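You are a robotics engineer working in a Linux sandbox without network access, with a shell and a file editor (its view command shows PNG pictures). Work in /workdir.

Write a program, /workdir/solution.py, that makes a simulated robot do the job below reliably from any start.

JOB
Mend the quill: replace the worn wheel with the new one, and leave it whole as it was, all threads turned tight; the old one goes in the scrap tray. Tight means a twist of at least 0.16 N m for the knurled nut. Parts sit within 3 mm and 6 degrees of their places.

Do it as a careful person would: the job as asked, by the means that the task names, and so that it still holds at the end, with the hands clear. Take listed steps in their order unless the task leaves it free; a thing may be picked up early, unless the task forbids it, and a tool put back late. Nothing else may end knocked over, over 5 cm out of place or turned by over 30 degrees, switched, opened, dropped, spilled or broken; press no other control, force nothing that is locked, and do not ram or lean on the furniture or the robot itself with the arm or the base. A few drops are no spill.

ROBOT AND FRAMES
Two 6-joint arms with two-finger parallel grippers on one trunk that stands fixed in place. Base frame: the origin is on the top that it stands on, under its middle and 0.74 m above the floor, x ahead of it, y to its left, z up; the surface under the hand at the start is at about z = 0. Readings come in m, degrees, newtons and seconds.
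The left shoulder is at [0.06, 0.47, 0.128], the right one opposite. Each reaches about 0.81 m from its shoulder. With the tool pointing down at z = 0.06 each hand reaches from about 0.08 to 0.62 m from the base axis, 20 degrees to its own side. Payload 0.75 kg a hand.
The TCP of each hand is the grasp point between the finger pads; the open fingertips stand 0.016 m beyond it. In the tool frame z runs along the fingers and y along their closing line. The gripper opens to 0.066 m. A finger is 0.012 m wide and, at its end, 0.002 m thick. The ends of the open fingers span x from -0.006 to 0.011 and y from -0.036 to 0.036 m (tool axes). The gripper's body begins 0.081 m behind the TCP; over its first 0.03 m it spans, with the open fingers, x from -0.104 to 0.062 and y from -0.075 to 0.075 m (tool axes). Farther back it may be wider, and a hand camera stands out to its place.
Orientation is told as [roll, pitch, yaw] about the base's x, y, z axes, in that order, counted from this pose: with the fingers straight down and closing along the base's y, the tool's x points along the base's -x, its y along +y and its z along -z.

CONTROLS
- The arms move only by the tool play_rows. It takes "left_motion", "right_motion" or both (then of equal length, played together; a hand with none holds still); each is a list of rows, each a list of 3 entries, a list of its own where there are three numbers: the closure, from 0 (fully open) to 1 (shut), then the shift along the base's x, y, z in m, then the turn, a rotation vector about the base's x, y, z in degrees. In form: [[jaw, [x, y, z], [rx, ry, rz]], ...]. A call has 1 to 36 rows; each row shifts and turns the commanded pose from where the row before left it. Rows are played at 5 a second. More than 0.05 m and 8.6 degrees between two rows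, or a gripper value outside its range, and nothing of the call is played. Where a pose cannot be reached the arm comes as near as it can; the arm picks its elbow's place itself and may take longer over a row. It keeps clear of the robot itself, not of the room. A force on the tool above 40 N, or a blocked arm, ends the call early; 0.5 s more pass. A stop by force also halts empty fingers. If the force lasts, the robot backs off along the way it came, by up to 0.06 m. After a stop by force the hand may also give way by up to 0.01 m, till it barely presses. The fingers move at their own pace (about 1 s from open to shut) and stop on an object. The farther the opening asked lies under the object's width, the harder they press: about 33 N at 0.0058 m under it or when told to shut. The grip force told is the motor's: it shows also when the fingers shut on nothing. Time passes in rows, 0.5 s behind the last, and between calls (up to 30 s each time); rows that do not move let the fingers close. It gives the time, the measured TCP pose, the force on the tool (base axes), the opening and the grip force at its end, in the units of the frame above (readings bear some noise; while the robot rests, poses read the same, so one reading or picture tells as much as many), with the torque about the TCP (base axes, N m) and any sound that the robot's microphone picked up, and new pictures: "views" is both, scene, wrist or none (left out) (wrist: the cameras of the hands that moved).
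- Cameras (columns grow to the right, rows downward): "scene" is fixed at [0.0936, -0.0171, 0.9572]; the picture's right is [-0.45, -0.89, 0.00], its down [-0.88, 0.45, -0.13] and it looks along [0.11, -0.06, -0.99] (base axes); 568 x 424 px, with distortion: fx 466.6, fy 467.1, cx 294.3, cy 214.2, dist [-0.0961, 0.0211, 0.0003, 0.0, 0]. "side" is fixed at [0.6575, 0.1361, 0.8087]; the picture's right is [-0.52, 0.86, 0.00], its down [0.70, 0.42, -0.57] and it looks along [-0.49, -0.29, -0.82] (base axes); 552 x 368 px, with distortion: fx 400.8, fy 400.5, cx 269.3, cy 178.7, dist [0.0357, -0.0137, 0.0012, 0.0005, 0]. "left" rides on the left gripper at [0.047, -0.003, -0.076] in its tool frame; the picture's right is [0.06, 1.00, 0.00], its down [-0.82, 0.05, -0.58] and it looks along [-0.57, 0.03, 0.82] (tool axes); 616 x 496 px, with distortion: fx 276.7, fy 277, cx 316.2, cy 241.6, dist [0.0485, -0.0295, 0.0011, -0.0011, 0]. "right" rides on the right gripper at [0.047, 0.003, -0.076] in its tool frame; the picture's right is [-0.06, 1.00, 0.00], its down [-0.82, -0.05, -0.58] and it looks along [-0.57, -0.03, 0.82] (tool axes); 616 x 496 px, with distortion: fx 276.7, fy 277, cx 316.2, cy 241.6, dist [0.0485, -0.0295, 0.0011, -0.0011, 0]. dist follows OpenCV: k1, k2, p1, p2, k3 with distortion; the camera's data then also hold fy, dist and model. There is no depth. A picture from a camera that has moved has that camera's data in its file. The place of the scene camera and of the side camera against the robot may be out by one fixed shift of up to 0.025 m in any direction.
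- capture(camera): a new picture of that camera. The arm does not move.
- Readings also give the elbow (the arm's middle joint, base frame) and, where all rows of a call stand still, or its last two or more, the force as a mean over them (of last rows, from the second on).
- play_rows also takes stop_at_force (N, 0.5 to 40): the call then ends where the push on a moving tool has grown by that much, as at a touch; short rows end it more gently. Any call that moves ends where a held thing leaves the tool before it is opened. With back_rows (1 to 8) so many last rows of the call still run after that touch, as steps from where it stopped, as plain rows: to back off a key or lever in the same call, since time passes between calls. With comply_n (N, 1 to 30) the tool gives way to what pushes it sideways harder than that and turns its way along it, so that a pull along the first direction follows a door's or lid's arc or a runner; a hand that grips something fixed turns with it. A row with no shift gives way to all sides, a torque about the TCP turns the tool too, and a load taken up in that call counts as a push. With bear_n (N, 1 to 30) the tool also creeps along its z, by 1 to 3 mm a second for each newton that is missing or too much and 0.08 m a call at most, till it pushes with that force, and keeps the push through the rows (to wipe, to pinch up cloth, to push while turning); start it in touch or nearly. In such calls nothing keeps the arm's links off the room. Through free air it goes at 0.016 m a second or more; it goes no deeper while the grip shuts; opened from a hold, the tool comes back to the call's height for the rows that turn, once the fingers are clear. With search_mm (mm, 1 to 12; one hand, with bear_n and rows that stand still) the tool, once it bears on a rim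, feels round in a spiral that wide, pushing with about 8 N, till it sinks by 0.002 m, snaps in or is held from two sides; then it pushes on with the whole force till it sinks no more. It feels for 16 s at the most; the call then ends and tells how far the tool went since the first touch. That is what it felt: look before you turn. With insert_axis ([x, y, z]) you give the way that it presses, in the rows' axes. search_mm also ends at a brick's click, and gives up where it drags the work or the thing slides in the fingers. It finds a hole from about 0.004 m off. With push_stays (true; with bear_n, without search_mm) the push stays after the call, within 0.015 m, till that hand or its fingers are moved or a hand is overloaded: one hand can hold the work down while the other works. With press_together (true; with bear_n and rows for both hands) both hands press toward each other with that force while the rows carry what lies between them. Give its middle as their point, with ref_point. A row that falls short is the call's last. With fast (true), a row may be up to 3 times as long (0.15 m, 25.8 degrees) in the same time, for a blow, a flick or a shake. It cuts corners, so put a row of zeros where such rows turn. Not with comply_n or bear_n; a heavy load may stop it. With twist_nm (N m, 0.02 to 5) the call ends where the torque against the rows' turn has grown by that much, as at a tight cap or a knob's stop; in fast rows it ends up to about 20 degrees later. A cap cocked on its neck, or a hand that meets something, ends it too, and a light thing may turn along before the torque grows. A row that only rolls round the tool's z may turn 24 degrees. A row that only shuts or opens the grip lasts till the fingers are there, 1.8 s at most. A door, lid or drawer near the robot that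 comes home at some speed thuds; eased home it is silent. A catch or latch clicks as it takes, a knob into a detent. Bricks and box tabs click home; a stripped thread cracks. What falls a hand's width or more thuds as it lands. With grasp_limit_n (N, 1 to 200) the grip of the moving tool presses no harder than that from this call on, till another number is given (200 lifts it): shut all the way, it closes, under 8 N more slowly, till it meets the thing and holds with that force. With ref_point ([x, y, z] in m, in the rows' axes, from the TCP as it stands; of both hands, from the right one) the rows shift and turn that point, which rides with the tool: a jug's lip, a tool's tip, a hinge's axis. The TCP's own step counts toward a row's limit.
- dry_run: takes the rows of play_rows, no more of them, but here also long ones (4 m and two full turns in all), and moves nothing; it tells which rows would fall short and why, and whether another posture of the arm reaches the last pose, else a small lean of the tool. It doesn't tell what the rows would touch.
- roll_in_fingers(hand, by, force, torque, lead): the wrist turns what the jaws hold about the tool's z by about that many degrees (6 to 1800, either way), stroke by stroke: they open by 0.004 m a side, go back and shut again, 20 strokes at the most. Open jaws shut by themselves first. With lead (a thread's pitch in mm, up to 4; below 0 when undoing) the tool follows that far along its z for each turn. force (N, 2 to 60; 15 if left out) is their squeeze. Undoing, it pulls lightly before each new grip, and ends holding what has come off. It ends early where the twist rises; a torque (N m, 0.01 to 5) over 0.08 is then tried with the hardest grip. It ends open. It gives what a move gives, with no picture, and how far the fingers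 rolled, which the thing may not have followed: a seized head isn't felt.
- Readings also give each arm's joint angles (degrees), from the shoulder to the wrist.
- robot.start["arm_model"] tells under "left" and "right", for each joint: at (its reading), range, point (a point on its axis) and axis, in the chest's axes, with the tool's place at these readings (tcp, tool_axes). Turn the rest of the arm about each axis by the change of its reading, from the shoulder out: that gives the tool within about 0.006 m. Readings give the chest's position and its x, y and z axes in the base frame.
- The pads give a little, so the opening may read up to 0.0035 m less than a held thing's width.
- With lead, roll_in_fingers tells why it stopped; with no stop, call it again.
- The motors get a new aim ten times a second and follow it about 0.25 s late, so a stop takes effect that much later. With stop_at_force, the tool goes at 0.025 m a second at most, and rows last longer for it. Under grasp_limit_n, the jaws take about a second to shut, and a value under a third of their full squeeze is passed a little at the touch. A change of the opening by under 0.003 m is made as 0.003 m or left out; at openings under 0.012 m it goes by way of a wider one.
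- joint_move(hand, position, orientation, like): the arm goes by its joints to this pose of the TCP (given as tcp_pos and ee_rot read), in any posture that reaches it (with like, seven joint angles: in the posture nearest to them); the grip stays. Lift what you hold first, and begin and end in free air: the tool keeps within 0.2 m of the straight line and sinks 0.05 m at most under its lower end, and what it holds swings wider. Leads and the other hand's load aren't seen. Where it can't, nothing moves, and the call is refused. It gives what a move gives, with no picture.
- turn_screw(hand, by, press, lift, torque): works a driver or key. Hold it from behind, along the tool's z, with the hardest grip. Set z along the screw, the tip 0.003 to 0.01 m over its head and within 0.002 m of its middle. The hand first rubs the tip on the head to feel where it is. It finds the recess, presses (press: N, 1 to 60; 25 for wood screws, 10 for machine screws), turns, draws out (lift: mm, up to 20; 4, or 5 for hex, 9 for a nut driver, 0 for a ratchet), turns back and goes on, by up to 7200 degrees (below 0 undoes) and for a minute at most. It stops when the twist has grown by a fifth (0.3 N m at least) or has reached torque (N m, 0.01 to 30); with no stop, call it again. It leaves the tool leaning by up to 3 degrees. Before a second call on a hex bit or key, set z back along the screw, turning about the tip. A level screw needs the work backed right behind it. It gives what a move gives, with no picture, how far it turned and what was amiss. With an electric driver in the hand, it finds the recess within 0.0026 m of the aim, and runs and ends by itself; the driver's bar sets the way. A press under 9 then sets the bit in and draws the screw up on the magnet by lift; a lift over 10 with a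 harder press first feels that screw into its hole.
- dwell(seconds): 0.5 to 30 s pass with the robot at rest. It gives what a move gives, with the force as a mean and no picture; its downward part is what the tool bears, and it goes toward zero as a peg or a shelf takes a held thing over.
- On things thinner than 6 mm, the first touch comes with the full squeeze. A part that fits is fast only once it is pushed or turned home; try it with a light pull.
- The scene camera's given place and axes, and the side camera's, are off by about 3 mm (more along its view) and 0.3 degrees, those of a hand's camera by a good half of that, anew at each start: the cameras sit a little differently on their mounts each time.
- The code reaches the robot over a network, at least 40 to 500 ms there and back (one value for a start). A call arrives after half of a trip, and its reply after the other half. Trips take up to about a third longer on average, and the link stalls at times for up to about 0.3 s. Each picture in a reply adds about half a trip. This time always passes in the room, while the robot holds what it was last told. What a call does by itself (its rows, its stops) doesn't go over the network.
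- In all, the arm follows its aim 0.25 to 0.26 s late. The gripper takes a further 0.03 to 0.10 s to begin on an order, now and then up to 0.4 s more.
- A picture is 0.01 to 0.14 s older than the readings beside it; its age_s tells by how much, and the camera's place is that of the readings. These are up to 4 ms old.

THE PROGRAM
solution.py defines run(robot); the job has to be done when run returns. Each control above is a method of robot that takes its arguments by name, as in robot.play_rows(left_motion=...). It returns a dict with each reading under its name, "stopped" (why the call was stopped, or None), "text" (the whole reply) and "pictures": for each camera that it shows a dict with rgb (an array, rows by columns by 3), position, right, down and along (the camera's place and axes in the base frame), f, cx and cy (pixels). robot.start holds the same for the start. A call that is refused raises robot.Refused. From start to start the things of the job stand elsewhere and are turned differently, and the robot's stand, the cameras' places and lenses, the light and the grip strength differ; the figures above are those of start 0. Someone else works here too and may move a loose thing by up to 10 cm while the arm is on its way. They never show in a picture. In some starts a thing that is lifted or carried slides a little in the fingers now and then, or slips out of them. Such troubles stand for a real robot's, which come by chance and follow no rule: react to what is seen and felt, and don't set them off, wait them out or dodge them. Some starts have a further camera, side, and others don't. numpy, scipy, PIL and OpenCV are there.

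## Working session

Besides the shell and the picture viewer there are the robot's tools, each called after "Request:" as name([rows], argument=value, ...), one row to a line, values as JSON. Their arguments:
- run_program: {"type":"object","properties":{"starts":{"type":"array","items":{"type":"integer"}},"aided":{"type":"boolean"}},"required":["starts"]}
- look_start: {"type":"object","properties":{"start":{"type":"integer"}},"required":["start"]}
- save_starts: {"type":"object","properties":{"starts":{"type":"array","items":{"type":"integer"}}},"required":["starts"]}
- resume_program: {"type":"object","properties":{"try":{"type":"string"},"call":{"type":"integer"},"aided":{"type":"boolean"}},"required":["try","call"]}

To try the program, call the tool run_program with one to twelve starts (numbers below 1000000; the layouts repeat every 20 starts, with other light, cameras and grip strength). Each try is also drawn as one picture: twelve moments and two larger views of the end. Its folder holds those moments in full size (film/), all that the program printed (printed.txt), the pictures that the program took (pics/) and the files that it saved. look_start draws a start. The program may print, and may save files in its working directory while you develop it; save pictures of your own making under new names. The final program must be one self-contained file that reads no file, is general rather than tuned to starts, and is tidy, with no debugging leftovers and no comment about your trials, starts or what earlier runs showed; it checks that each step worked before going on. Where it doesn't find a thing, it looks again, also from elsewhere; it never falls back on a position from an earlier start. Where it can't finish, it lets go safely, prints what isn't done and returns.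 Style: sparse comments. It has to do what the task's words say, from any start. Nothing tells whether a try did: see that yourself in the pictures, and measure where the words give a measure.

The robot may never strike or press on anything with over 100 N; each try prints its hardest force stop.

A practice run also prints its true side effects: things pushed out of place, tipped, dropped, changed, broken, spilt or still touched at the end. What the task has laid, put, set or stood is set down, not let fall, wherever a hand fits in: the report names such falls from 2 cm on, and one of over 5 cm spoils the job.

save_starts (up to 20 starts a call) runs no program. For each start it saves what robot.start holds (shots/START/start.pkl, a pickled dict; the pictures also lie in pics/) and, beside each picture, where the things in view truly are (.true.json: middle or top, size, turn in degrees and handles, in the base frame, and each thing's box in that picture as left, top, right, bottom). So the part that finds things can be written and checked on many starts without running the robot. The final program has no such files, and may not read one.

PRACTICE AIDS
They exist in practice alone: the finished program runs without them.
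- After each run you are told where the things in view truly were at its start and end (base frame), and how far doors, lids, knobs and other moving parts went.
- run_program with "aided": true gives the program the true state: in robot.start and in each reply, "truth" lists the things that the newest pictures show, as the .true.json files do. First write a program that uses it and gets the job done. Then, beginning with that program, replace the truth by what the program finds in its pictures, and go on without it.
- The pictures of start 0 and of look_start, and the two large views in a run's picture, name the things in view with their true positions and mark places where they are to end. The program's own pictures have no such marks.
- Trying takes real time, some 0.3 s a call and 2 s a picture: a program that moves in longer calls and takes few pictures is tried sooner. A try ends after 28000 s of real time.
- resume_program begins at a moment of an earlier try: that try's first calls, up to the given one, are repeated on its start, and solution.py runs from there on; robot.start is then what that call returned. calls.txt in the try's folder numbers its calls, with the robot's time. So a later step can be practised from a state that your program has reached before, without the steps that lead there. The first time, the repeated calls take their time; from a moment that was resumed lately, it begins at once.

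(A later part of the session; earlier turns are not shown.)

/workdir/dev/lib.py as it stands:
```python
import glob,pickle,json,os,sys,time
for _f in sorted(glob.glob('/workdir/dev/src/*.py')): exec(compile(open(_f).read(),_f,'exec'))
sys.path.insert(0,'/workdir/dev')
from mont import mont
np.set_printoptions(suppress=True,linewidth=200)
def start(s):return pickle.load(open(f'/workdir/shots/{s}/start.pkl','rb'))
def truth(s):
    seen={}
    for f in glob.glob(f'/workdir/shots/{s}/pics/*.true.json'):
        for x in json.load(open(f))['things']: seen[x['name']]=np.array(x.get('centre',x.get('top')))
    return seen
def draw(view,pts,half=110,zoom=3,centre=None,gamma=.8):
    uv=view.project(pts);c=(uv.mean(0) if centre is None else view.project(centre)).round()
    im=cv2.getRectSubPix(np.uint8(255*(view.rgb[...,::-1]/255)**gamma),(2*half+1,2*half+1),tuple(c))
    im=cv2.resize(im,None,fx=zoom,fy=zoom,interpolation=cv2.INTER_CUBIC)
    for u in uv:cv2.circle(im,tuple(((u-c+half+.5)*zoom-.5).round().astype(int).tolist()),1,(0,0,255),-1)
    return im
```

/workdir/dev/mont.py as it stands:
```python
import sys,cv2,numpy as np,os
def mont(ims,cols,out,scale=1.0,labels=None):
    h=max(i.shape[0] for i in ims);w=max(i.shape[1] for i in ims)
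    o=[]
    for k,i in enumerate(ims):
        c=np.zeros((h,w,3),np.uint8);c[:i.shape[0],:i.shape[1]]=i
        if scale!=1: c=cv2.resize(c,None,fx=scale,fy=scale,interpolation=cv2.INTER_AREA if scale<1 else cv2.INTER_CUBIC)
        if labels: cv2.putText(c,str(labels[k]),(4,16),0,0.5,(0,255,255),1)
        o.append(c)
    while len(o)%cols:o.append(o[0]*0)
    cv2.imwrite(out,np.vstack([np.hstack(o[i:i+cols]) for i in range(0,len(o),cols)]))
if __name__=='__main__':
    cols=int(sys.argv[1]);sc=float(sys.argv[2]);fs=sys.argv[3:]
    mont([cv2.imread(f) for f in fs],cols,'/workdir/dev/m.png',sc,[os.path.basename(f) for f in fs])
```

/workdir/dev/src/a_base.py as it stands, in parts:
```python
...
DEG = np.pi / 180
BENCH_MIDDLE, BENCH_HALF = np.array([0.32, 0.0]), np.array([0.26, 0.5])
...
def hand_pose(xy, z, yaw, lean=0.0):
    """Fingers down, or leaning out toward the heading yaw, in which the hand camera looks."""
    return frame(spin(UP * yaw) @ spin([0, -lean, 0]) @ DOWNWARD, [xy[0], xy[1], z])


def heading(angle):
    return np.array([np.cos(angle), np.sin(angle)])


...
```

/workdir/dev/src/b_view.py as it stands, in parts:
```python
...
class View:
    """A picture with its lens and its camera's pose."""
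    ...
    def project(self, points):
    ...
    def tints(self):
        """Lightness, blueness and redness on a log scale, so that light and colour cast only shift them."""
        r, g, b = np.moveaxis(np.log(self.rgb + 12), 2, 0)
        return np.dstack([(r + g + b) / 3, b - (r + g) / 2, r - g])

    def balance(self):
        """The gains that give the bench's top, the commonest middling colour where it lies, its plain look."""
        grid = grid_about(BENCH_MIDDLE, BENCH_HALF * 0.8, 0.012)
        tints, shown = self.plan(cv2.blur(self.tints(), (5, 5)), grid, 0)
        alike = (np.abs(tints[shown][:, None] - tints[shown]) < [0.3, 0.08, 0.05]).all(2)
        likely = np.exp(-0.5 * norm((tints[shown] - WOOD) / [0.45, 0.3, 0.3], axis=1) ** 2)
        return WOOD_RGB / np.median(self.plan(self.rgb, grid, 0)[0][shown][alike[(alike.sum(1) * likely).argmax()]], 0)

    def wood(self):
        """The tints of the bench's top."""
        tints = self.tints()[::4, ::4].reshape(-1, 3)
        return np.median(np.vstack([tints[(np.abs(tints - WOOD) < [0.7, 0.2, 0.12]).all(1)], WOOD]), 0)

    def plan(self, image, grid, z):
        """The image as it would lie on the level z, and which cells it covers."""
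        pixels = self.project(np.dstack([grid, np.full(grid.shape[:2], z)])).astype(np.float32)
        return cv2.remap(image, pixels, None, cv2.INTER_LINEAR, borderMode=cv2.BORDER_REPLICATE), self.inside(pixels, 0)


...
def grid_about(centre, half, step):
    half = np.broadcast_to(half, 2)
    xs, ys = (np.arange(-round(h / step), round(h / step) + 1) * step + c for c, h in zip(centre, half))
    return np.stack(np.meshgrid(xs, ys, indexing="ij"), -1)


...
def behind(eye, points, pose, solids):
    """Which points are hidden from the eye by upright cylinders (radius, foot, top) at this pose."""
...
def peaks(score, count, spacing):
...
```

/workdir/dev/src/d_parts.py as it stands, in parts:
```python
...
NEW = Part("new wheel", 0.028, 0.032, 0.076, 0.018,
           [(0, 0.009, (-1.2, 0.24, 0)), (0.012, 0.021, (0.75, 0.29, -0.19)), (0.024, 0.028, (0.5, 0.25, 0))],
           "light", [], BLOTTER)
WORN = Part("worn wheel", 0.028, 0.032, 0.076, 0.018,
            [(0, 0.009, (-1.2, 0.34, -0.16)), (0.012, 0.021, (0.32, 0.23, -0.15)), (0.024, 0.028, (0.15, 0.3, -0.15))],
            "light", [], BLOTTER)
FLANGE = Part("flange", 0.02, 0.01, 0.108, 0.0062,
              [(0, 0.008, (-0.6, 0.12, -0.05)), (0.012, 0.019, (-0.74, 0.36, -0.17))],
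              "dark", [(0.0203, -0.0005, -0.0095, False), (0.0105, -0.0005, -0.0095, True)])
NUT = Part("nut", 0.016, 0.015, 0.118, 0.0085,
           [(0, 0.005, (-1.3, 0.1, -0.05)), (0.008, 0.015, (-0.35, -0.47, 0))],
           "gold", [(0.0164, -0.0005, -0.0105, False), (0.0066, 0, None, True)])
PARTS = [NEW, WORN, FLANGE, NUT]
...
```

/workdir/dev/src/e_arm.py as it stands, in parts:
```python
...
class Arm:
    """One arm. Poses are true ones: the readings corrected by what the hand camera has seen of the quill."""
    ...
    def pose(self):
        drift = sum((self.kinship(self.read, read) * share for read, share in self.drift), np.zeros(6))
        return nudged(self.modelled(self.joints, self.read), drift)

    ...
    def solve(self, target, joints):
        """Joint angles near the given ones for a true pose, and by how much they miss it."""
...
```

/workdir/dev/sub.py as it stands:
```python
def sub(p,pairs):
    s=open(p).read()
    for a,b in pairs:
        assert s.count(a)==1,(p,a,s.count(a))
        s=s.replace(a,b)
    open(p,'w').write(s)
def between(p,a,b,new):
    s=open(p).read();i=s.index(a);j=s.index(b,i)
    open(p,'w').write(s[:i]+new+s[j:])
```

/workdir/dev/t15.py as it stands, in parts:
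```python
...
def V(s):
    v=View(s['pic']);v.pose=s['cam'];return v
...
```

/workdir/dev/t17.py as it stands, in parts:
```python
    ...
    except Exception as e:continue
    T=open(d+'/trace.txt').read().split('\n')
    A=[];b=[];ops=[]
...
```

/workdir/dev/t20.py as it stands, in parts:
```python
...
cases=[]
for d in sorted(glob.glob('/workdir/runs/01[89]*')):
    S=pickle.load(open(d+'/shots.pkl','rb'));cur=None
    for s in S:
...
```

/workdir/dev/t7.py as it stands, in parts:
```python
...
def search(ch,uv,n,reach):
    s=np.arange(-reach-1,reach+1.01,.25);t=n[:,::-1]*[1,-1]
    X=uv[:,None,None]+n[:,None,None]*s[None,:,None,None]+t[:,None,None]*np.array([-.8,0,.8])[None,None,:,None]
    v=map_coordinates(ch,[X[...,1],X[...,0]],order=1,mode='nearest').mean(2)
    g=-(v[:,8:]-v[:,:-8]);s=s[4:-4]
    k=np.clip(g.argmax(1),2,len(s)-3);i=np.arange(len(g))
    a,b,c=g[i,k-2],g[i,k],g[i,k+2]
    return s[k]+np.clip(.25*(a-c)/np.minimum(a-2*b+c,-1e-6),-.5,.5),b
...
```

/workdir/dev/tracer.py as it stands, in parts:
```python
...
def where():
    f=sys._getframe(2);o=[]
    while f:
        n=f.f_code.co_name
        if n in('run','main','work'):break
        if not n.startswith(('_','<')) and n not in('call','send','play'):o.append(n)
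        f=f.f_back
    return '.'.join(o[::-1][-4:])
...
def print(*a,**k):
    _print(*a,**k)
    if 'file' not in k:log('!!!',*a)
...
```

View /workdir/dev/m.png

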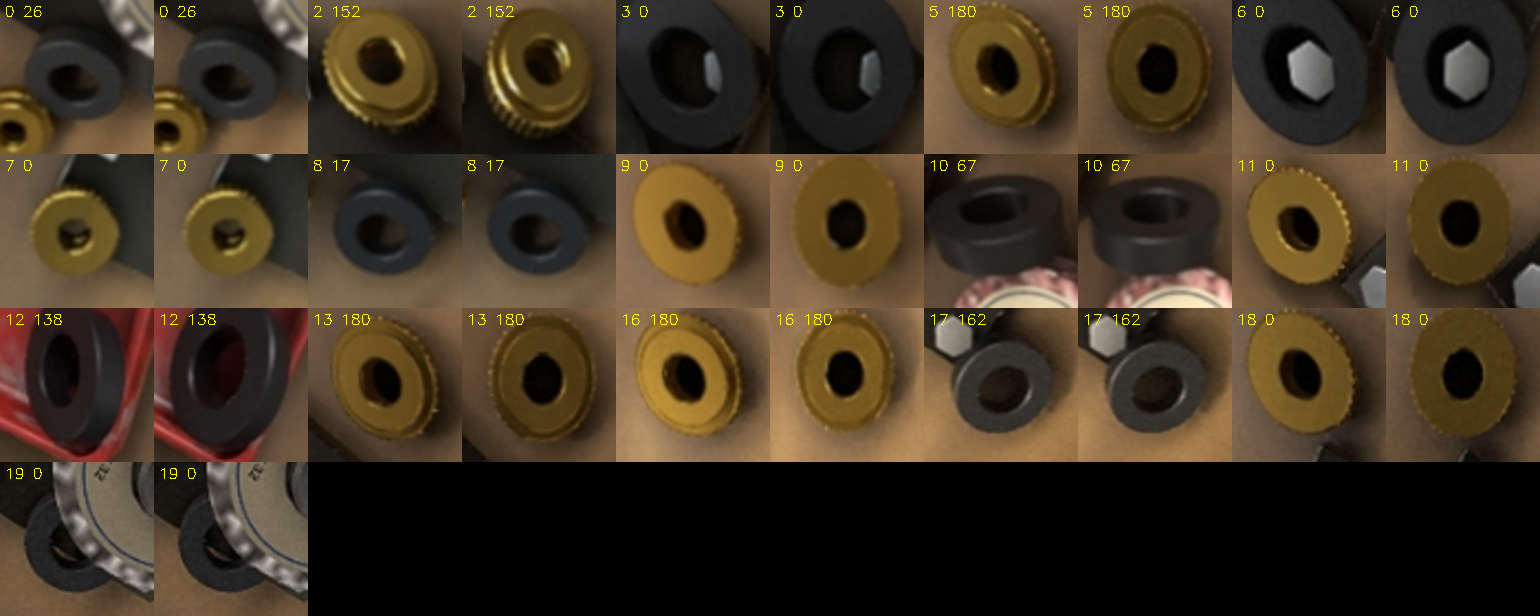

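```bash
cd /workdir
cd dev && cat > t21.py <<'E'
from lib import *
PROFILES={NUT:[(.0066,0),(.0162,0),(.0162,-.0105),(.0125,-.0105),(.0125,-.015),(.0066,-.015)],
 FLANGE:[(.0105,0),(.0202,0),(.0202,-.01),(.0105,-.01)],
 NEW:[(.0105,0),(.0225,0),(.028,0),(.028,-.032),(.0225,-.032),(.0105,-.032)]}
PROFILES[WORN]=PROFILES[NEW]
def likeness(part,view,tints,centres,axes,reach):
    prof=np.array(PROFILES[part])+[0,part.height/2]
    eye=view.pose[:3,3]
    u=np.cross(axes,eye-centres+1e-5);u/=norm(u,axis=1)[:,None];w=np.cross(u,axes)
    ang=np.arange(20)*2*np.pi/20
    out=u[:,None]*np.cos(ang)[:,None]+w[:,None]*np.sin(ang)[:,None]
    pts=centres[:,None,None]+prof[:,0,None,None]*out[:,None]+prof[:,1,None,None]*axes[:,None,None]
    px=np.float32(view.project(pts))
    sight=eye-centres;dist=norm(sight,axis=1);sight=sight/dist[:,None]
    d=np.diff(prof,axis=0)
    facing=d[:,0,None]*(sight*axes).sum(1)[:,None,None]-d[:,1,None]*(out*sight[:,None]).sum(2)[:,None]
    mid=(prof[1:]+prof[:-1])/2
    area=np.maximum(facing,0)*mid[:,0,None]
    def at(p):return cv2.remap(tints,p.reshape(len(p),-1,2),None,cv2.INTER_LINEAR,borderMode=cv2.BORDER_REPLICATE).reshape(*p.shape[:-1],3)
    want=np.array([part.zones[1][2] if r<part.zones[1][1] else part.zones[-1][2] for r in mid[:,0]])
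    like=np.exp(-.5*(((at((px[:,1:]+px[:,:-1])/2)-want[:,None])/SIG)**2).sum(-1))
    region=(like*area).sum((1,2))/area.sum((1,2))
    along=np.roll(px,1,2)-np.roll(px,-1,2);length=norm(along,axis=-1)+1e-6
    n=np.float32(along[...,::-1]*[1,-1]/length[...,None]*reach)
    con=norm((at(px+n)-at(px-n))*GAIN,axis=-1)
    f=np.pad(facing>0,((0,0),(1,1),(0,0)));seen=(f[:,1:]|f[:,:-1])*length
    edge=(np.minimum(con/C0,1)*seen).sum((1,2))/seen.sum((1,2))
    return region,edge
SIG=np.array([.6,.2,.15]);GAIN=np.array([1,1.5,1.5]);C0=.35
def study(part,views,guess,spread,seed=0,N=2000,K=100,IT=12):
    rng=np.random.default_rng(seed)
    T=[np.float32(cv2.GaussianBlur(v.tints(),(0,0),.8)-v.wood()) for v in views]
    axes=rng.normal(size=(N,3));axes[::3,:2]*=.1;axes/=norm(axes,axis=1)[:,None]
    def rest(axes):return part.radius*norm(axes[:,:2],axis=1)+part.height/2*np.abs(axes[:,2])
    centres=np.c_[guess[:2]+rng.uniform(-spread,spread,(N,2)),rest(axes)+rng.uniform(-.002,.012,N)]
    for s in np.geomspace(1,.06,IT):
        R=[likeness(part,v,t,centres,axes,1+3*s) for v,t in zip(views,T)]
        region,edge=np.mean(R,0)
        score=region*WR+edge-20*np.maximum(np.abs(centres[:,2]-rest(axes)-.005)-.009,0)
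        o=np.argsort(-score)[:K];best=centres[o[0]],axes[o[0]],region[o[0]],edge[o[0]]
        o=np.tile(o,N//K);fresh=(np.arange(N)>=K)[:,None]*s
        centres=centres[o]+rng.normal(size=(N,3))*.003*fresh
        axes=(axes[o]+rng.normal(size=(N,3))*.25*fresh)*np.where((rng.random((N,1))<.15)&(fresh>0),-1,1);axes/=norm(axes,axis=1)[:,None]
    return best
WR=1
BY={p.name:p for p in PARTS}
def views_of(c):
    g=View(c['cal']['pic']).balance();o=[]
    for s in c['views']:v=View(s['pic'],g);v.pose=s['cam'];o.append(v)
    return o
def one(k):
    c=C[k];part=BY[c['name']];V=views_of(c)[:3];p=np.array(c['t']['centre'])+np.r_[c['scene']['shift'],0]
    t=time.time();ce,ax,r,e=study(part,V,p+[.006,-.005,0],.016)
    tilt=np.degrees(np.arccos(ax[2]));tt=c['t']['tilt']
    if part is not NUT:tilt,tt=min(tilt,180-tilt),min(tt,180-tt)
    ims=[]
    prof=np.array(PROFILES[part])+[0,part.height/2];u=np.cross(ax,[.3,.5,.1]);u/=norm(u);w=np.cross(u,ax);ang=np.arange(20)*2*np.pi/20
    pts=(ce+prof[:,0,None,None]*(u*np.cos(ang)[:,None]+w*np.sin(ang)[:,None])+prof[:,1,None,None]*ax).reshape(-1,3)
    return '%2d %-6s n%d err %s tilt %3.0f/%3d region %.2f edge %.2f %.1fs'%(k,part.name[:6],len(V),((ce-p)*1e3).round(1),tilt,tt,r,e,time.time()-t),draw(V[0],pts,48,2,centre=p)
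C=pickle.load(open('cases.pkl','rb'))
if __name__=='__main__':
    from multiprocessing import Pool
    cv2.setNumThreads(1)
    R=Pool(4).map(one,range(len(C)))
    print('\n'.join(r[0] for r in R));mont([r[1] for r in R],7,'/workdir/dev/m.png',1,[str(k) for k in range(len(R))])
E
nproc; OMP_NUM_THREADS=1 python3 t21.py
```

```text
2
 0 flange n1 err [ 0.3 -1.1 -4.3] tilt  24/ 26 region 0.90 edge 0.87 0.8s
 1 worn w n3 err [-1.1  1.2  0.7] tilt  12/ 11 region 0.84 edge 0.75 3.3s
 2 nut    n3 err [-1.3 -0.8 -1.5] tilt  37/152 region 0.85 edge 0.95 3.5s
 3 flange n3 err [-0.7  0.7  0.1] tilt  11/  0 region 0.90 edge 0.82 1.7s
 4 worn w n1 err [-9.8  3.2  2.7] tilt  76/ 90 region 0.94 edge 0.85 1.1s
 5 nut    n3 err [-0.7  1.7 -3.2] tilt   4/180 region 0.89 edge 0.90 3.4s
 6 flange n3 err [-1.4  0.9  0.2] tilt   6/  0 region 0.84 edge 0.80 2.4s
 7 nut    n1 err [-1.4  0.4 -2.1] tilt   9/  0 region 0.92 edge 0.95 1.1s
 8 flange n1 err [ 0.1 -1.6 -5.7] tilt  13/ 17 region 0.90 edge 0.89 0.6s
 9 nut    n3 err [-0.5  1.5 -2.2] tilt   3/  0 region 0.90 edge 0.85 3.3s
10 flange n3 err [-0.6  1.1  1.4] tilt  70/ 67 region 0.85 edge 0.77 1.8s
11 nut    n3 err [-0.4 -1.  -1.3] tilt  11/  0 region 0.91 edge 0.84 3.3s
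12 flange n3 err [-1.5 -2.2 -2.3] tilt  47/ 42 region 0.77 edge 0.91 1.8s
13 nut    n3 err [-0.   0.9 -2.9] tilt   1/180 region 0.89 edge 0.93 3.4s
14 worn w n3 err [5.5 5.9 0.9] tilt  72/ 90 region 0.80 edge 0.67 3.3s
15 new wh n1 err [-0.2  0.8  3.5] tilt  10/ 11 region 0.79 edge 0.82 1.1s
16 nut    n3 err [-1.1  2.1 -3.4] tilt   4/180 region 0.88 edge 0.90 2.7s
17 flange n1 err [ 1.7 -2.1 -6.3] tilt  10/ 18 region 0.92 edge 0.94 0.3s
18 nut    n3 err [-1.6  2.5 -2.1] tilt   1/  0 region 0.89 edge 0.89 1.8s
19 flange n1 err [-15.9   3.6  10.7] tilt  87/  0 region 0.84 edge 0.81 0.3s
```

```bash
cd /workdir/dev && python3 - <<'E'
from sub import *
sub('t21.py',[('''    f=np.pad(facing>0,((0,0),(1,1),(0,0)));seen=(f[:,1:]|f[:,:-1])*length
    edge=(np.minimum(con/C0,1)*seen).sum((1,2))/seen.sum((1,2))
''','''    f=np.pad(facing>0,((0,0),(1,1),(0,0)));cc=np.pad(d[:-1,0]*d[1:,1]-d[:-1,1]*d[1:,0]>0,1)[:,None]
    seen=np.where(cc,f[:,1:]&f[:,:-1],f[:,1:]|f[:,:-1])*length
    edge=((np.tanh(con/C0)-B0)*seen).sum((1,2))
    k=prof[:,0].argmax();a,b=px[:,k,::10],px[:,k+1,::10];ln=norm(b-a,axis=-1)+1e-6
    line=a[:,:,None]+(b-a)[:,:,None]*np.float32([.2,.5,.8])[:,None];n=np.float32((b-a)[...,::-1]*[1,-1]/ln[...,None]*reach)[:,:,None]
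    edge+=2*((np.tanh(norm((at(line+n)-at(line-n))*GAIN,axis=-1)/C0)-B0).mean(2)*ln).sum(1)
    edge/=4*np.pi*part.radius*view.focal[0]/dist
'''),('C0=.35','C0=float(os.environ.get("C0",.35));B0=float(os.environ.get("B0",.4))'),('WR=1','WR=float(os.environ.get("WR",1))'),
("print('\\n'.join(r[0] for r in R))","print('\\n'.join(a[0]+' | '+b[0] for a,b in zip(R[::2],R[1::2])))"),('Pool(4)','Pool(2)'),(" %.1fs'","%s'"),("time.time()-t),draw","''),draw"),("region %.2f edge","r %.2f e")])
E
export OMP_NUM_THREADS=1; python3 t21.py; echo; B0=.25 C0=.5 python3 t21.py
```

```text
 0 flange n1 err [ 0.3 -1.  -4.4] tilt  24/ 26 r 0.90 e 0.69 |  1 worn w n3 err [-1.   1.1  0.6] tilt  13/ 11 r 0.83 e 0.96
 2 nut    n3 err [-1.2  0.9 -0.3] tilt 156/152 r 0.82 e 1.54 |  3 flange n3 err [-0.7  0.8  0.4] tilt   8/  0 r 0.90 e 0.79
 4 worn w n1 err [-9.4  2.7 -0.8] tilt  74/ 90 r 0.90 e 0.80 |  5 nut    n3 err [-0.   1.9 -1. ] tilt 177/180 r 0.83 e 1.40
 6 flange n3 err [-1.4  0.8 -0.6] tilt   7/  0 r 0.82 e 0.80 |  7 nut    n1 err [-1.1  0.4 -1.2] tilt   3/  0 r 0.90 e 1.16
 8 flange n1 err [-0.1 -1.2 -5.1] tilt  14/ 17 r 0.90 e 0.76 |  9 nut    n3 err [-1.   1.6 -1.2] tilt   0/  0 r 0.90 e 1.15
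10 flange n3 err [-0.8  1.   1.2] tilt  70/ 67 r 0.85 e 0.55 | 11 nut    n3 err [-0.5 -2.3 -0.8] tilt   1/  0 r 0.90 e 1.18
12 flange n3 err [-1.  -2.1 -1. ] tilt  46/ 42 r 0.74 e 1.10 | 13 nut    n3 err [ 0.1  0.9 -2.3] tilt 178/180 r 0.81 e 1.54
14 worn w n3 err [5.2 5.2 0.6] tilt  71/ 90 r 0.76 e 0.65 | 15 new wh n1 err [-1.4  1.7  5.4] tilt  11/ 11 r 0.78 e 1.05
16 nut    n3 err [-1.3  2.2  0. ] tilt 178/180 r 0.83 e 1.35 | 17 flange n1 err [ 1.3 -1.4 -5.8] tilt  13/ 18 r 0.90 e 0.90
18 nut    n3 err [-1.6  2.2 -0.5] tilt   3/  0 r 0.90 e 1.35 | 19 flange n1 err [ 1.  -4.2 -6.3] tilt  23/  0 r 0.69 e 0.70

 0 flange n1 err [ 0.3 -1.1 -4.3] tilt  24/ 26 r 0.90 e 0.72 |  1 worn w n3 err [-0.9  1.1  0.3] tilt  12/ 11 r 0.83 e 1.09
 2 nut    n3 err [-1.1  0.9 -0.1] tilt 155/152 r 0.81 e 1.70 |  3 flange n3 err [-0.7  0.8  0.2] tilt   8/  0 r 0.90 e 0.82
 4 worn w n1 err [-9.5  3.  -0.5] tilt  74/ 90 r 0.89 e 0.87 |  5 nut    n3 err [-0.2  1.8 -1.2] tilt 176/180 r 0.83 e 1.52
 6 flange n3 err [-1.3  0.9 -0.6] tilt   6/  0 r 0.82 e 0.85 |  7 nut    n1 err [-1.1  0.4 -1.4] tilt   3/  0 r 0.90 e 1.26
 8 flange n1 err [-0.2 -0.9 -4.8] tilt  16/ 17 r 0.90 e 0.79 |  9 nut    n3 err [-0.9  1.5 -1.8] tilt   0/  0 r 0.90 e 1.22
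10 flange n3 err [-0.7  1.   1.1] tilt  70/ 67 r 0.85 e 0.59 | 11 nut    n3 err [-0.3 -2.  -0.8] tilt   5/  0 r 0.90 e 1.26
12 flange n3 err [-1.  -2.1 -1.2] tilt  46/ 42 r 0.74 e 1.22 | 13 nut    n3 err [-0.   0.8 -1.7] tilt 178/180 r 0.81 e 1.68
14 worn w n3 err [5.1 5.2 1. ] tilt  71/ 90 r 0.77 e 0.82 | 15 new wh n1 err [-1.1  1.4  4.5] tilt  11/ 11 r 0.79 e 1.17
16 nut    n3 err [-1.2  2.2  0.2] tilt 177/180 r 0.83 e 1.47 | 17 flange n1 err [ 1.2 -1.3 -5.5] tilt  13/ 18 r 0.90 e 0.94
18 nut    n3 err [-1.4  2.1 -0.8] tilt   3/  0 r 0.90 e 1.50 | 19 flange n1 err [ 1.  -3.8 -5.9] tilt  22/  0 r 0.69 e 0.79
```

```bash
cd /workdir/dev && cat > t22.py <<'E'
from t21 import *
ims=[]
for k in (4,14,1,10):
    c=C[k];part=BY[c['name']];V=views_of(c)[:3];p=np.array(c['t']['centre'])+np.r_[c['scene']['shift'],0]
    ce,ax,r,e=study(part,V,p+[.006,-.005,0],.016)
    prof=np.array(PROFILES[part])+[0,part.height/2];u=np.cross(ax,[.3,.5,.1]);u/=norm(u);w=np.cross(u,ax);ang=np.arange(20)*2*np.pi/20
    pts=(ce+prof[:,0,None,None]*(u*np.cos(ang)[:,None]+w*np.sin(ang)[:,None])+prof[:,1,None,None]*ax).reshape(-1,3)
    ims+=[draw(v,pts,50,3,centre=p) for v in V]
mont(ims,5,'/workdir/dev/m.png',1,['']*len(ims))
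E
python3 t22.py
```

```text
(no output)
```

View /workdir/dev/m.png

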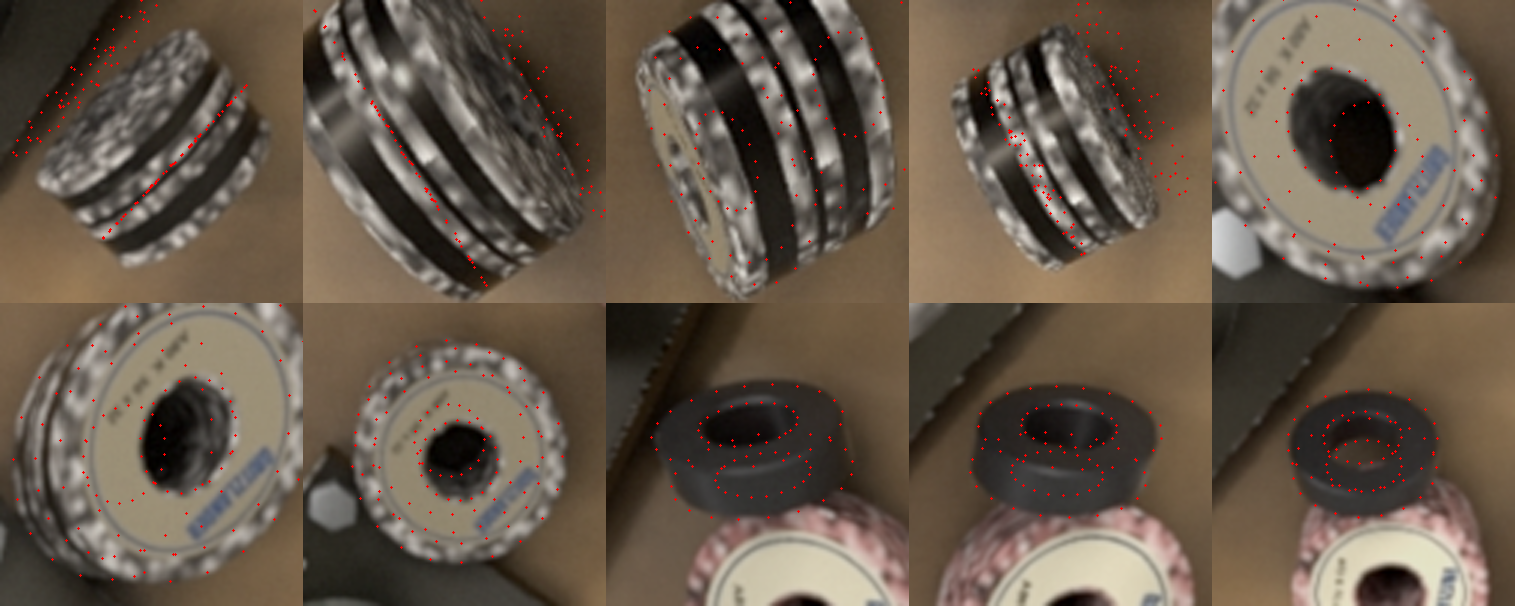

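```bash
cd /workdir/dev && python3 - <<'E'
from sub import *
sub('t21.py',[("(.028,-.032),(.0225,-.032),(.0105,-.032)]","(.028,-.032),(.0105,-.032)]"),
('''part.zones[1][2] if r<part.zones[1][1] else part.zones[-1][2] for r in mid[:,0]])''','''part.zones[1][2]]+[part.zones[-1][2]]*(len(d)-1))'''),
('''    along=np.roll(px''','''    dirs=np.float32(heading(np.arange(16)*np.pi/8).T);flat=px.reshape(len(px),-1,2)
    hull=np.take_along_axis(flat,(flat@dirs.T).argmax(1)[...,None],1)+dirs*np.float32(reach+2)
    region=region-WS*np.exp(-.5*(((at(hull)-want[-1])/SIG)**2).sum(-1)).mean(1)
    along=np.roll(px'''),
('SIG=np.array([.6,.2,.15])','WS=float(os.environ.get("WS",1));SIG=np.array([float(os.environ.get("SL",.6)),.2,.15])'),
("if part is not NUT:","if part is FLANGE:"),('"C0",.35','"C0",.45'),('"B0",.4','"B0",.35')])
E
export OMP_NUM_THREADS=1; SL=1 python3 t21.py | cut -c1-150; echo; SL=1 WR=2 WS=.6 python3 t21.py | grep 'w n\|flange'
```

```text
 0 flange n1 err [ 0.2 -1.1 -4.3] tilt  23/ 26 r 0.60 e 0.60 |  1 worn w n3 err [-0.8  1.1  0.3] tilt  13/ 11 r 0.55 e 0.85
 2 nut    n3 err [-1.2  1.  -0.3] tilt 156/152 r 0.81 e 1.44 |  3 flange n3 err [-0.8  0.8  0.1] tilt   9/  0 r 0.49 e 0.65
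 4 worn w n1 err [-6.2  1.9  1. ] tilt  65/ 90 r 0.65 e 0.69 |  5 nut    n3 err [-0.1  1.7 -0.9] tilt 176/180 r 0.77 e 1.26
 6 flange n3 err [-1.4  0.7 -0.2] tilt   7/  0 r 0.54 e 0.69 |  7 nut    n1 err [-1.1  0.4 -1.3] tilt   2/  0 r 0.89 e 1.10
 8 flange n1 err [ 0.2 -0.4 -4.1] tilt  17/ 17 r 0.62 e 0.66 |  9 nut    n3 err [-1.   1.4 -1.5] tilt   1/  0 r 0.84 e 1.04
10 flange n3 err [-0.7  1.1  1.1] tilt  70/ 67 r 0.72 e 0.46 | 11 nut    n3 err [-0.6 -2.2 -0.5] tilt   0/  0 r 0.86 e 1.08
12 flange n3 err [-1.  -2.2 -0.9] tilt  46/ 42 r 0.73 e 1.06 | 13 nut    n3 err [ 0.1  0.9 -2.1] tilt 178/180 r 0.76 e 1.43
14 worn w n3 err [ 5.4  3.7 -0.5] tilt  71/ 90 r 0.54 e 0.59 | 15 new wh n1 err [-1.2  1.5  5. ] tilt  11/ 11 r 0.62 e 0.98
16 nut    n3 err [-1.3  2.3  0.3] tilt 177/180 r 0.81 e 1.22 | 17 flange n1 err [ 1.3 -1.5 -5.6] tilt  13/ 18 r 0.72 e 0.81
18 nut    n3 err [-1.5  2.1 -0.8] tilt   3/  0 r 0.86 e 1.30 | 19 flange n1 err [ 1.  -3.9 -5.5] tilt  24/  0 r 0.52 e 0.64

 0 flange n1 err [ 0.2 -1.3 -4.5] tilt  23/ 26 r 0.74 e 0.60 |  1 worn w n3 err [-0.9  1.2  0.4] tilt  13/ 11 r 0.68 e 0.85
 2 nut    n3 err [-1.2  0.9 -0.6] tilt 156/152 r 0.83 e 1.44 |  3 flange n3 err [-0.8  0.8  0.7] tilt  10/  0 r 0.67 e 0.65
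 4 worn w n1 err [-9.4  2.6 -1. ] tilt  74/ 90 r 0.82 e 0.72 |  5 nut    n3 err [-0.1  1.9 -0.8] tilt 177/180 r 0.81 e 1.26
 6 flange n3 err [-1.5  0.9  0.2] tilt   7/  0 r 0.67 e 0.68 |  7 nut    n1 err [-0.9 -0.1 -2.6] tilt   3/  0 r 0.90 e 1.10
 8 flange n1 err [ 0.1 -0.5 -4.2] tilt  17/ 17 r 0.75 e 0.65 |  9 nut    n3 err [-0.6  1.4 -1. ] tilt   4/  0 r 0.88 e 1.03
10 flange n3 err [-0.8  1.   0.7] tilt  70/ 67 r 0.79 e 0.46 | 11 nut    n3 err [-0.6 -2.1 -0.8] tilt   1/  0 r 0.89 e 1.08
12 flange n3 err [-0.9 -2.  -1.2] tilt  46/ 42 r 0.74 e 1.05 | 13 nut    n3 err [ 0.   0.9 -1.9] tilt 177/180 r 0.79 e 1.43
14 worn w n3 err [ 5.5  3.6 -0.4] tilt  71/ 90 r 0.66 e 0.58 | 15 new wh n1 err [-1.2  1.5  5.2] tilt  10/ 11 r 0.71 e 0.98
16 nut    n3 err [-1.2  2.1  0.1] tilt 177/180 r 0.83 e 1.22 | 17 flange n1 err [ 1.3 -1.5 -5.6] tilt  13/ 18 r 0.81 e 0.80
18 nut    n3 err [-1.4  2.2 -0.8] tilt   3/  0 r 0.89 e 1.30 | 19 flange n1 err [ 1.4 -4.3 -6.2] tilt  23/  0 r 0.63 e 0.62
```

```bash
cd /workdir/dev && python3 - <<'E'
from sub import *
sub('t21.py',[("score=region*WR+edge-","score=region*WR+edge+ST*np.exp(-(axes[:,2]*norm(axes[:,:2],axis=1)/.07)**2)-"),('WS=float','ST=float(os.environ.get("ST",.12));WS=float'),("axes[::3,:2]*=.1;","axes[::3,:2]*=.02;axes[1::3,2]*=.02;")])
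E
export OMP_NUM_THREADS=1; SL=1 WR=1.5 WS=.8 python3 t21.py | cut -c1-150;SL=1 WR=1.5 WS=.8 python3 t22.py
```

```text
 0 flange n1 err [ 0.1 -1.2 -4.4] tilt  23/ 26 r 0.67 e 0.60 |  1 worn w n3 err [-0.8  1.2  0.3] tilt  13/ 11 r 0.62 e 0.86
 2 nut    n3 err [-1.2  1.  -0.2] tilt 155/152 r 0.82 e 1.44 |  3 flange n3 err [-0.8  1.3  0.2] tilt   0/  0 r 0.56 e 0.64
 4 worn w n1 err [-9.4  3.  -0.9] tilt  74/ 90 r 0.78 e 0.73 |  5 nut    n3 err [-0.2  2.1 -0.9] tilt 179/180 r 0.79 e 1.24
 6 flange n3 err [-1.5  1.   0. ] tilt   1/  0 r 0.61 e 0.66 |  7 nut    n1 err [-1.2  0.6 -1.2] tilt   1/  0 r 0.89 e 1.09
 8 flange n1 err [ 0.1 -0.4 -3.8] tilt  17/ 17 r 0.68 e 0.65 |  9 nut    n3 err [-1.   1.5 -1.4] tilt   0/  0 r 0.85 e 1.04
10 flange n3 err [-0.8  1.   1. ] tilt  70/ 67 r 0.75 e 0.46 | 11 nut    n3 err [-0.7 -2.2 -0.2] tilt   0/  0 r 0.87 e 1.08
12 flange n3 err [-1.  -2.1 -1.1] tilt  46/ 42 r 0.74 e 1.05 | 13 nut    n3 err [-0.1  1.  -1.9] tilt 179/180 r 0.78 e 1.41
14 worn w n3 err [-0.6  1.9  2.7] tilt  89/ 90 r 0.60 e 0.56 | 15 new wh n1 err [-1.3  1.6  5.1] tilt  11/ 11 r 0.67 e 0.99
16 nut    n3 err [-1.3  2.2  0.1] tilt 179/180 r 0.82 e 1.21 | 17 flange n1 err [ 1.3 -1.4 -5.5] tilt  13/ 18 r 0.76 e 0.81
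18 nut    n3 err [-1.7  2.5 -0.5] tilt   1/  0 r 0.87 e 1.29 | 19 flange n1 err [ 1.2 -4.7 -7.1] tilt  23/  0 r 0.58 e 0.64
```

View /workdir/dev/m.png

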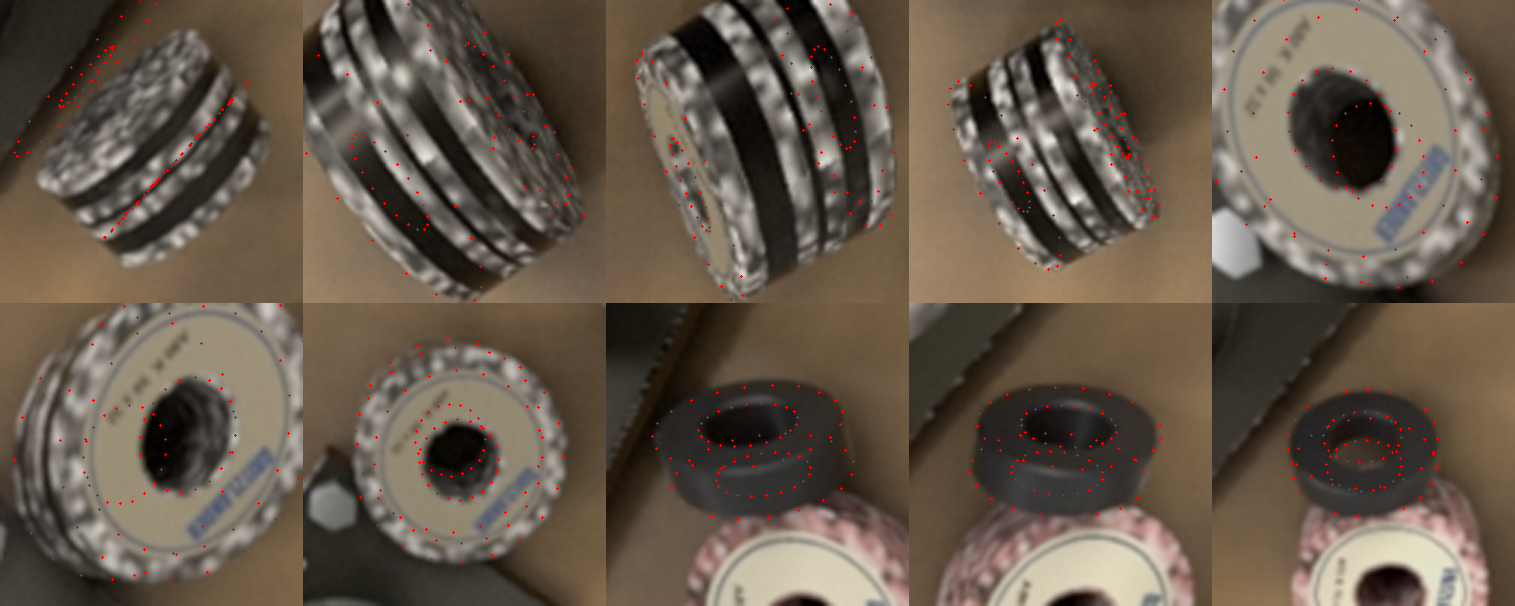

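```bash
cd /workdir/dev && cat > t23.py <<'E'
from lib import *
KEY={'nut':'knur','flange':'whee','worn wheel':'worn','new wheel':'new '};BY={p.name:p for p in PARTS}
def changes(part,view,before,Q,known):
    step=.002;grid=grid_about(BENCH_MIDDLE,BENCH_HALF+.08,step);z=part.height*.7+.003
    (now,shown),(then,_)=(v.plan(cv2.GaussianBlur(v.tints(),(0,0),.8)-v.wood(),grid,z) for v in(view,before))
    changed=np.tanh((norm((now-then)*[1,1.5,1.5],axis=2)/.25)**2)
    like=np.exp(-.5*(((now-part.zones[-1][2])/[1,.2,.15])**2).sum(2))
    pts=np.c_[grid.reshape(-1,2),np.full(grid[...,0].size,z)]
    hid=behind(view.pose[:3,3],pts,Q,[(.03,.076,.108),(.021,.108,.133)]).reshape(shown.shape)
    for p,xy in known.items():hid|=norm(grid-xy[:2],axis=2)<BY[p].radius+.003
    m=np.float32(changed*like*shown*~hid)
    s=part.radius/step*.6
    score=cv2.GaussianBlur(m,(0,0),s)-cv2.GaussianBlur(m,(0,0),2.5*s)
    return [(score[c],grid[c]) for c in peaks(score,3,15)],m
cases=[(c['run'],c['name'],c['scene'],c['first'],c['t'],c['scene']['Q'],{k:v for k,v in c['scene']['places'].items() if k!=c['name']},c['scene']['shift']) for c in pickle.load(open('cases.pkl','rb'))]
import re
for d in sorted(glob.glob('/workdir/runs/01[67]*')):
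    S=pickle.load(open(d+'/shots.pkl','rb'));first=[x for x in S if x['tag']=='scene'][0];Q=[x for x in S if 'Q' in x and x['Q'] is not None][0]['Q']
    q=np.array([t for t in first['truth'] if t['name'][:4] in('knur','worn')][0]['centre'][:2]);shift=Q[:2,3]-q
    for l in open(d+'/trace.txt'):
        m=re.match(r'LAND (nut|flange|worn wheel|new wheel).*call (\d+)',l)
        if m:
            s=[x for x in S if x['n']==int(m[2]) and x['tag']=='scene'][0];t=next((t for t in s['truth'] or [] if t['name'][:4]==KEY[m[1]] and 'centre' in t),None)
            if t and norm(np.array(t['centre'][:2])-q)>.01:
                known={n:np.array(x['centre'][:2])+shift for n in KEY for x in s['truth'] if x['name'][:4]==KEY[n] and n!=m[1] and x['centre'][2]<.05}
                cases.append((os.path.basename(d),m[1],s,first,t,Q,known,shift))
ok=[]
for k,(run,name,s,first,t,Q,known,shift) in enumerate(cases):
    g=View(first['pic']).balance();c,m=changes(BY[name],View(s['pic'],g),View(first['pic'],g),Q,known)
    p=np.array(t['centre'][:2])+shift;e=[norm(x-p)*1e3 for _,x in c]
    if e[0]>10 or c[1][0]>.6*c[0][0] or c[0][0]<.2:print(k,run,name,t['tilt'],((p-Q[:2,3])*1e3).round(),[(round(float(a),2),int(b)) for (a,_),b in zip(c,e)])
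    else:ok.append((c[0][0],c[1][0],e[0]))
print(len(ok),np.percentile(ok,[0,50,100],axis=0).round(2))
E
python3 t23.py
```

```text
1 018_start32 worn wheel 11 [-22.  94.] [(0.42, 13), (0.38, 90), (0.23, 27)]
8 019_start35 flange 17 [ -2. -80.] [(0.42, 4), (0.31, 668), (0.19, 637)]
12 019_start40 flange 138 [ -36. -114.] [(0.23, 450), (0.19, 2), (0.16, 464)]
15 019_start42 new wheel 11 [77.  7.] [(0.27, 11), (0.26, 173), (0.18, 29)]
19 019_start44 flange 0 [  7. -56.] [(0.48, 2), (0.43, 638), (0.41, 616)]
21 016_start26 new wheel 0 [ 22. 147.] [(0.34, 14), (0.22, 19), (0.19, 117)]
32 017_start23 flange 0 [-59.  86.] [(0.43, 3), (0.27, 747), (0.22, 722)]
34 017_start23 flange 0 [-66.  93.] [(0.41, 2), (0.25, 730), (0.23, 727)]
35 017_start23 flange 0 [-43. 144.] [(0.38, 1), (0.24, 773), (0.23, 768)]
36 017_start23 flange 0 [-42. 145.] [(0.38, 1), (0.24, 774), (0.23, 768)]
39 017_start24 nut 40 [-57. -50.] [(0.19, 5), (0.04, 285), (0.03, 610)]
46 017_start30 new wheel 0 [-15. 137.] [(0.15, 7), (0.1, 25), (0.08, 819)]
37 [[0.25 0.   0.  ]
 [0.43 0.06 2.24]
 [0.49 0.26 8.94]]
```

```bash
cd /workdir
cd dev && python3 -c "
from lib import *
class R:pass
r=R();r.start=start(0);a=Arm(r,'left');print((a.limits/DEG).round(),(a.rest/DEG).round())
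for d in (.25,.35,.45,.55):
  xy=a.pivots[1,:2]+d*heading(-1);f=a.facing(xy)
  for lean in (-35,-20,20,50):
    o=''
    for y in range(-180,181,15):
      q=a.joints
      for s in (0,.5,1):q,m=a.solve(hand_pose(xy,.03,f+y*DEG*s,lean*DEG*s),q)
      q2,m2=a.solve(hand_pose(xy,.18,f+y*DEG,lean*DEG),q)
      o+='#' if max(m,m2)<.001 else '+' if m<.001 else '.'
    print(d,'%3d'%lean,o)
"
```

```text
[[-175.  175.]
 [-104.   70.]
 [   2.  178.]
 [-175.  175.]
 [-105.  126.]
 [-175.  175.]] [ 61.  30.  34.   0. 116.  61.]
0.25 -35 .#######################.
0.25 -20 .#######################.
0.25  20 .#######################.
0.25  50 ..#####################..
0.35 -35 .#######################.
0.35 -20 .#######################.
0.35  20 .#######################.
0.35  50 .++###################++.
0.45 -35 .#########+++++#########.
0.45 -20 .#######################.
0.45  20 .#######################.
0.45  50 ...+#################+...
0.55 -35 .######...........######.
0.55 -20 .######++.......++######.
0.55  20 ....++#############++....
0.55  50 ......#############......
```

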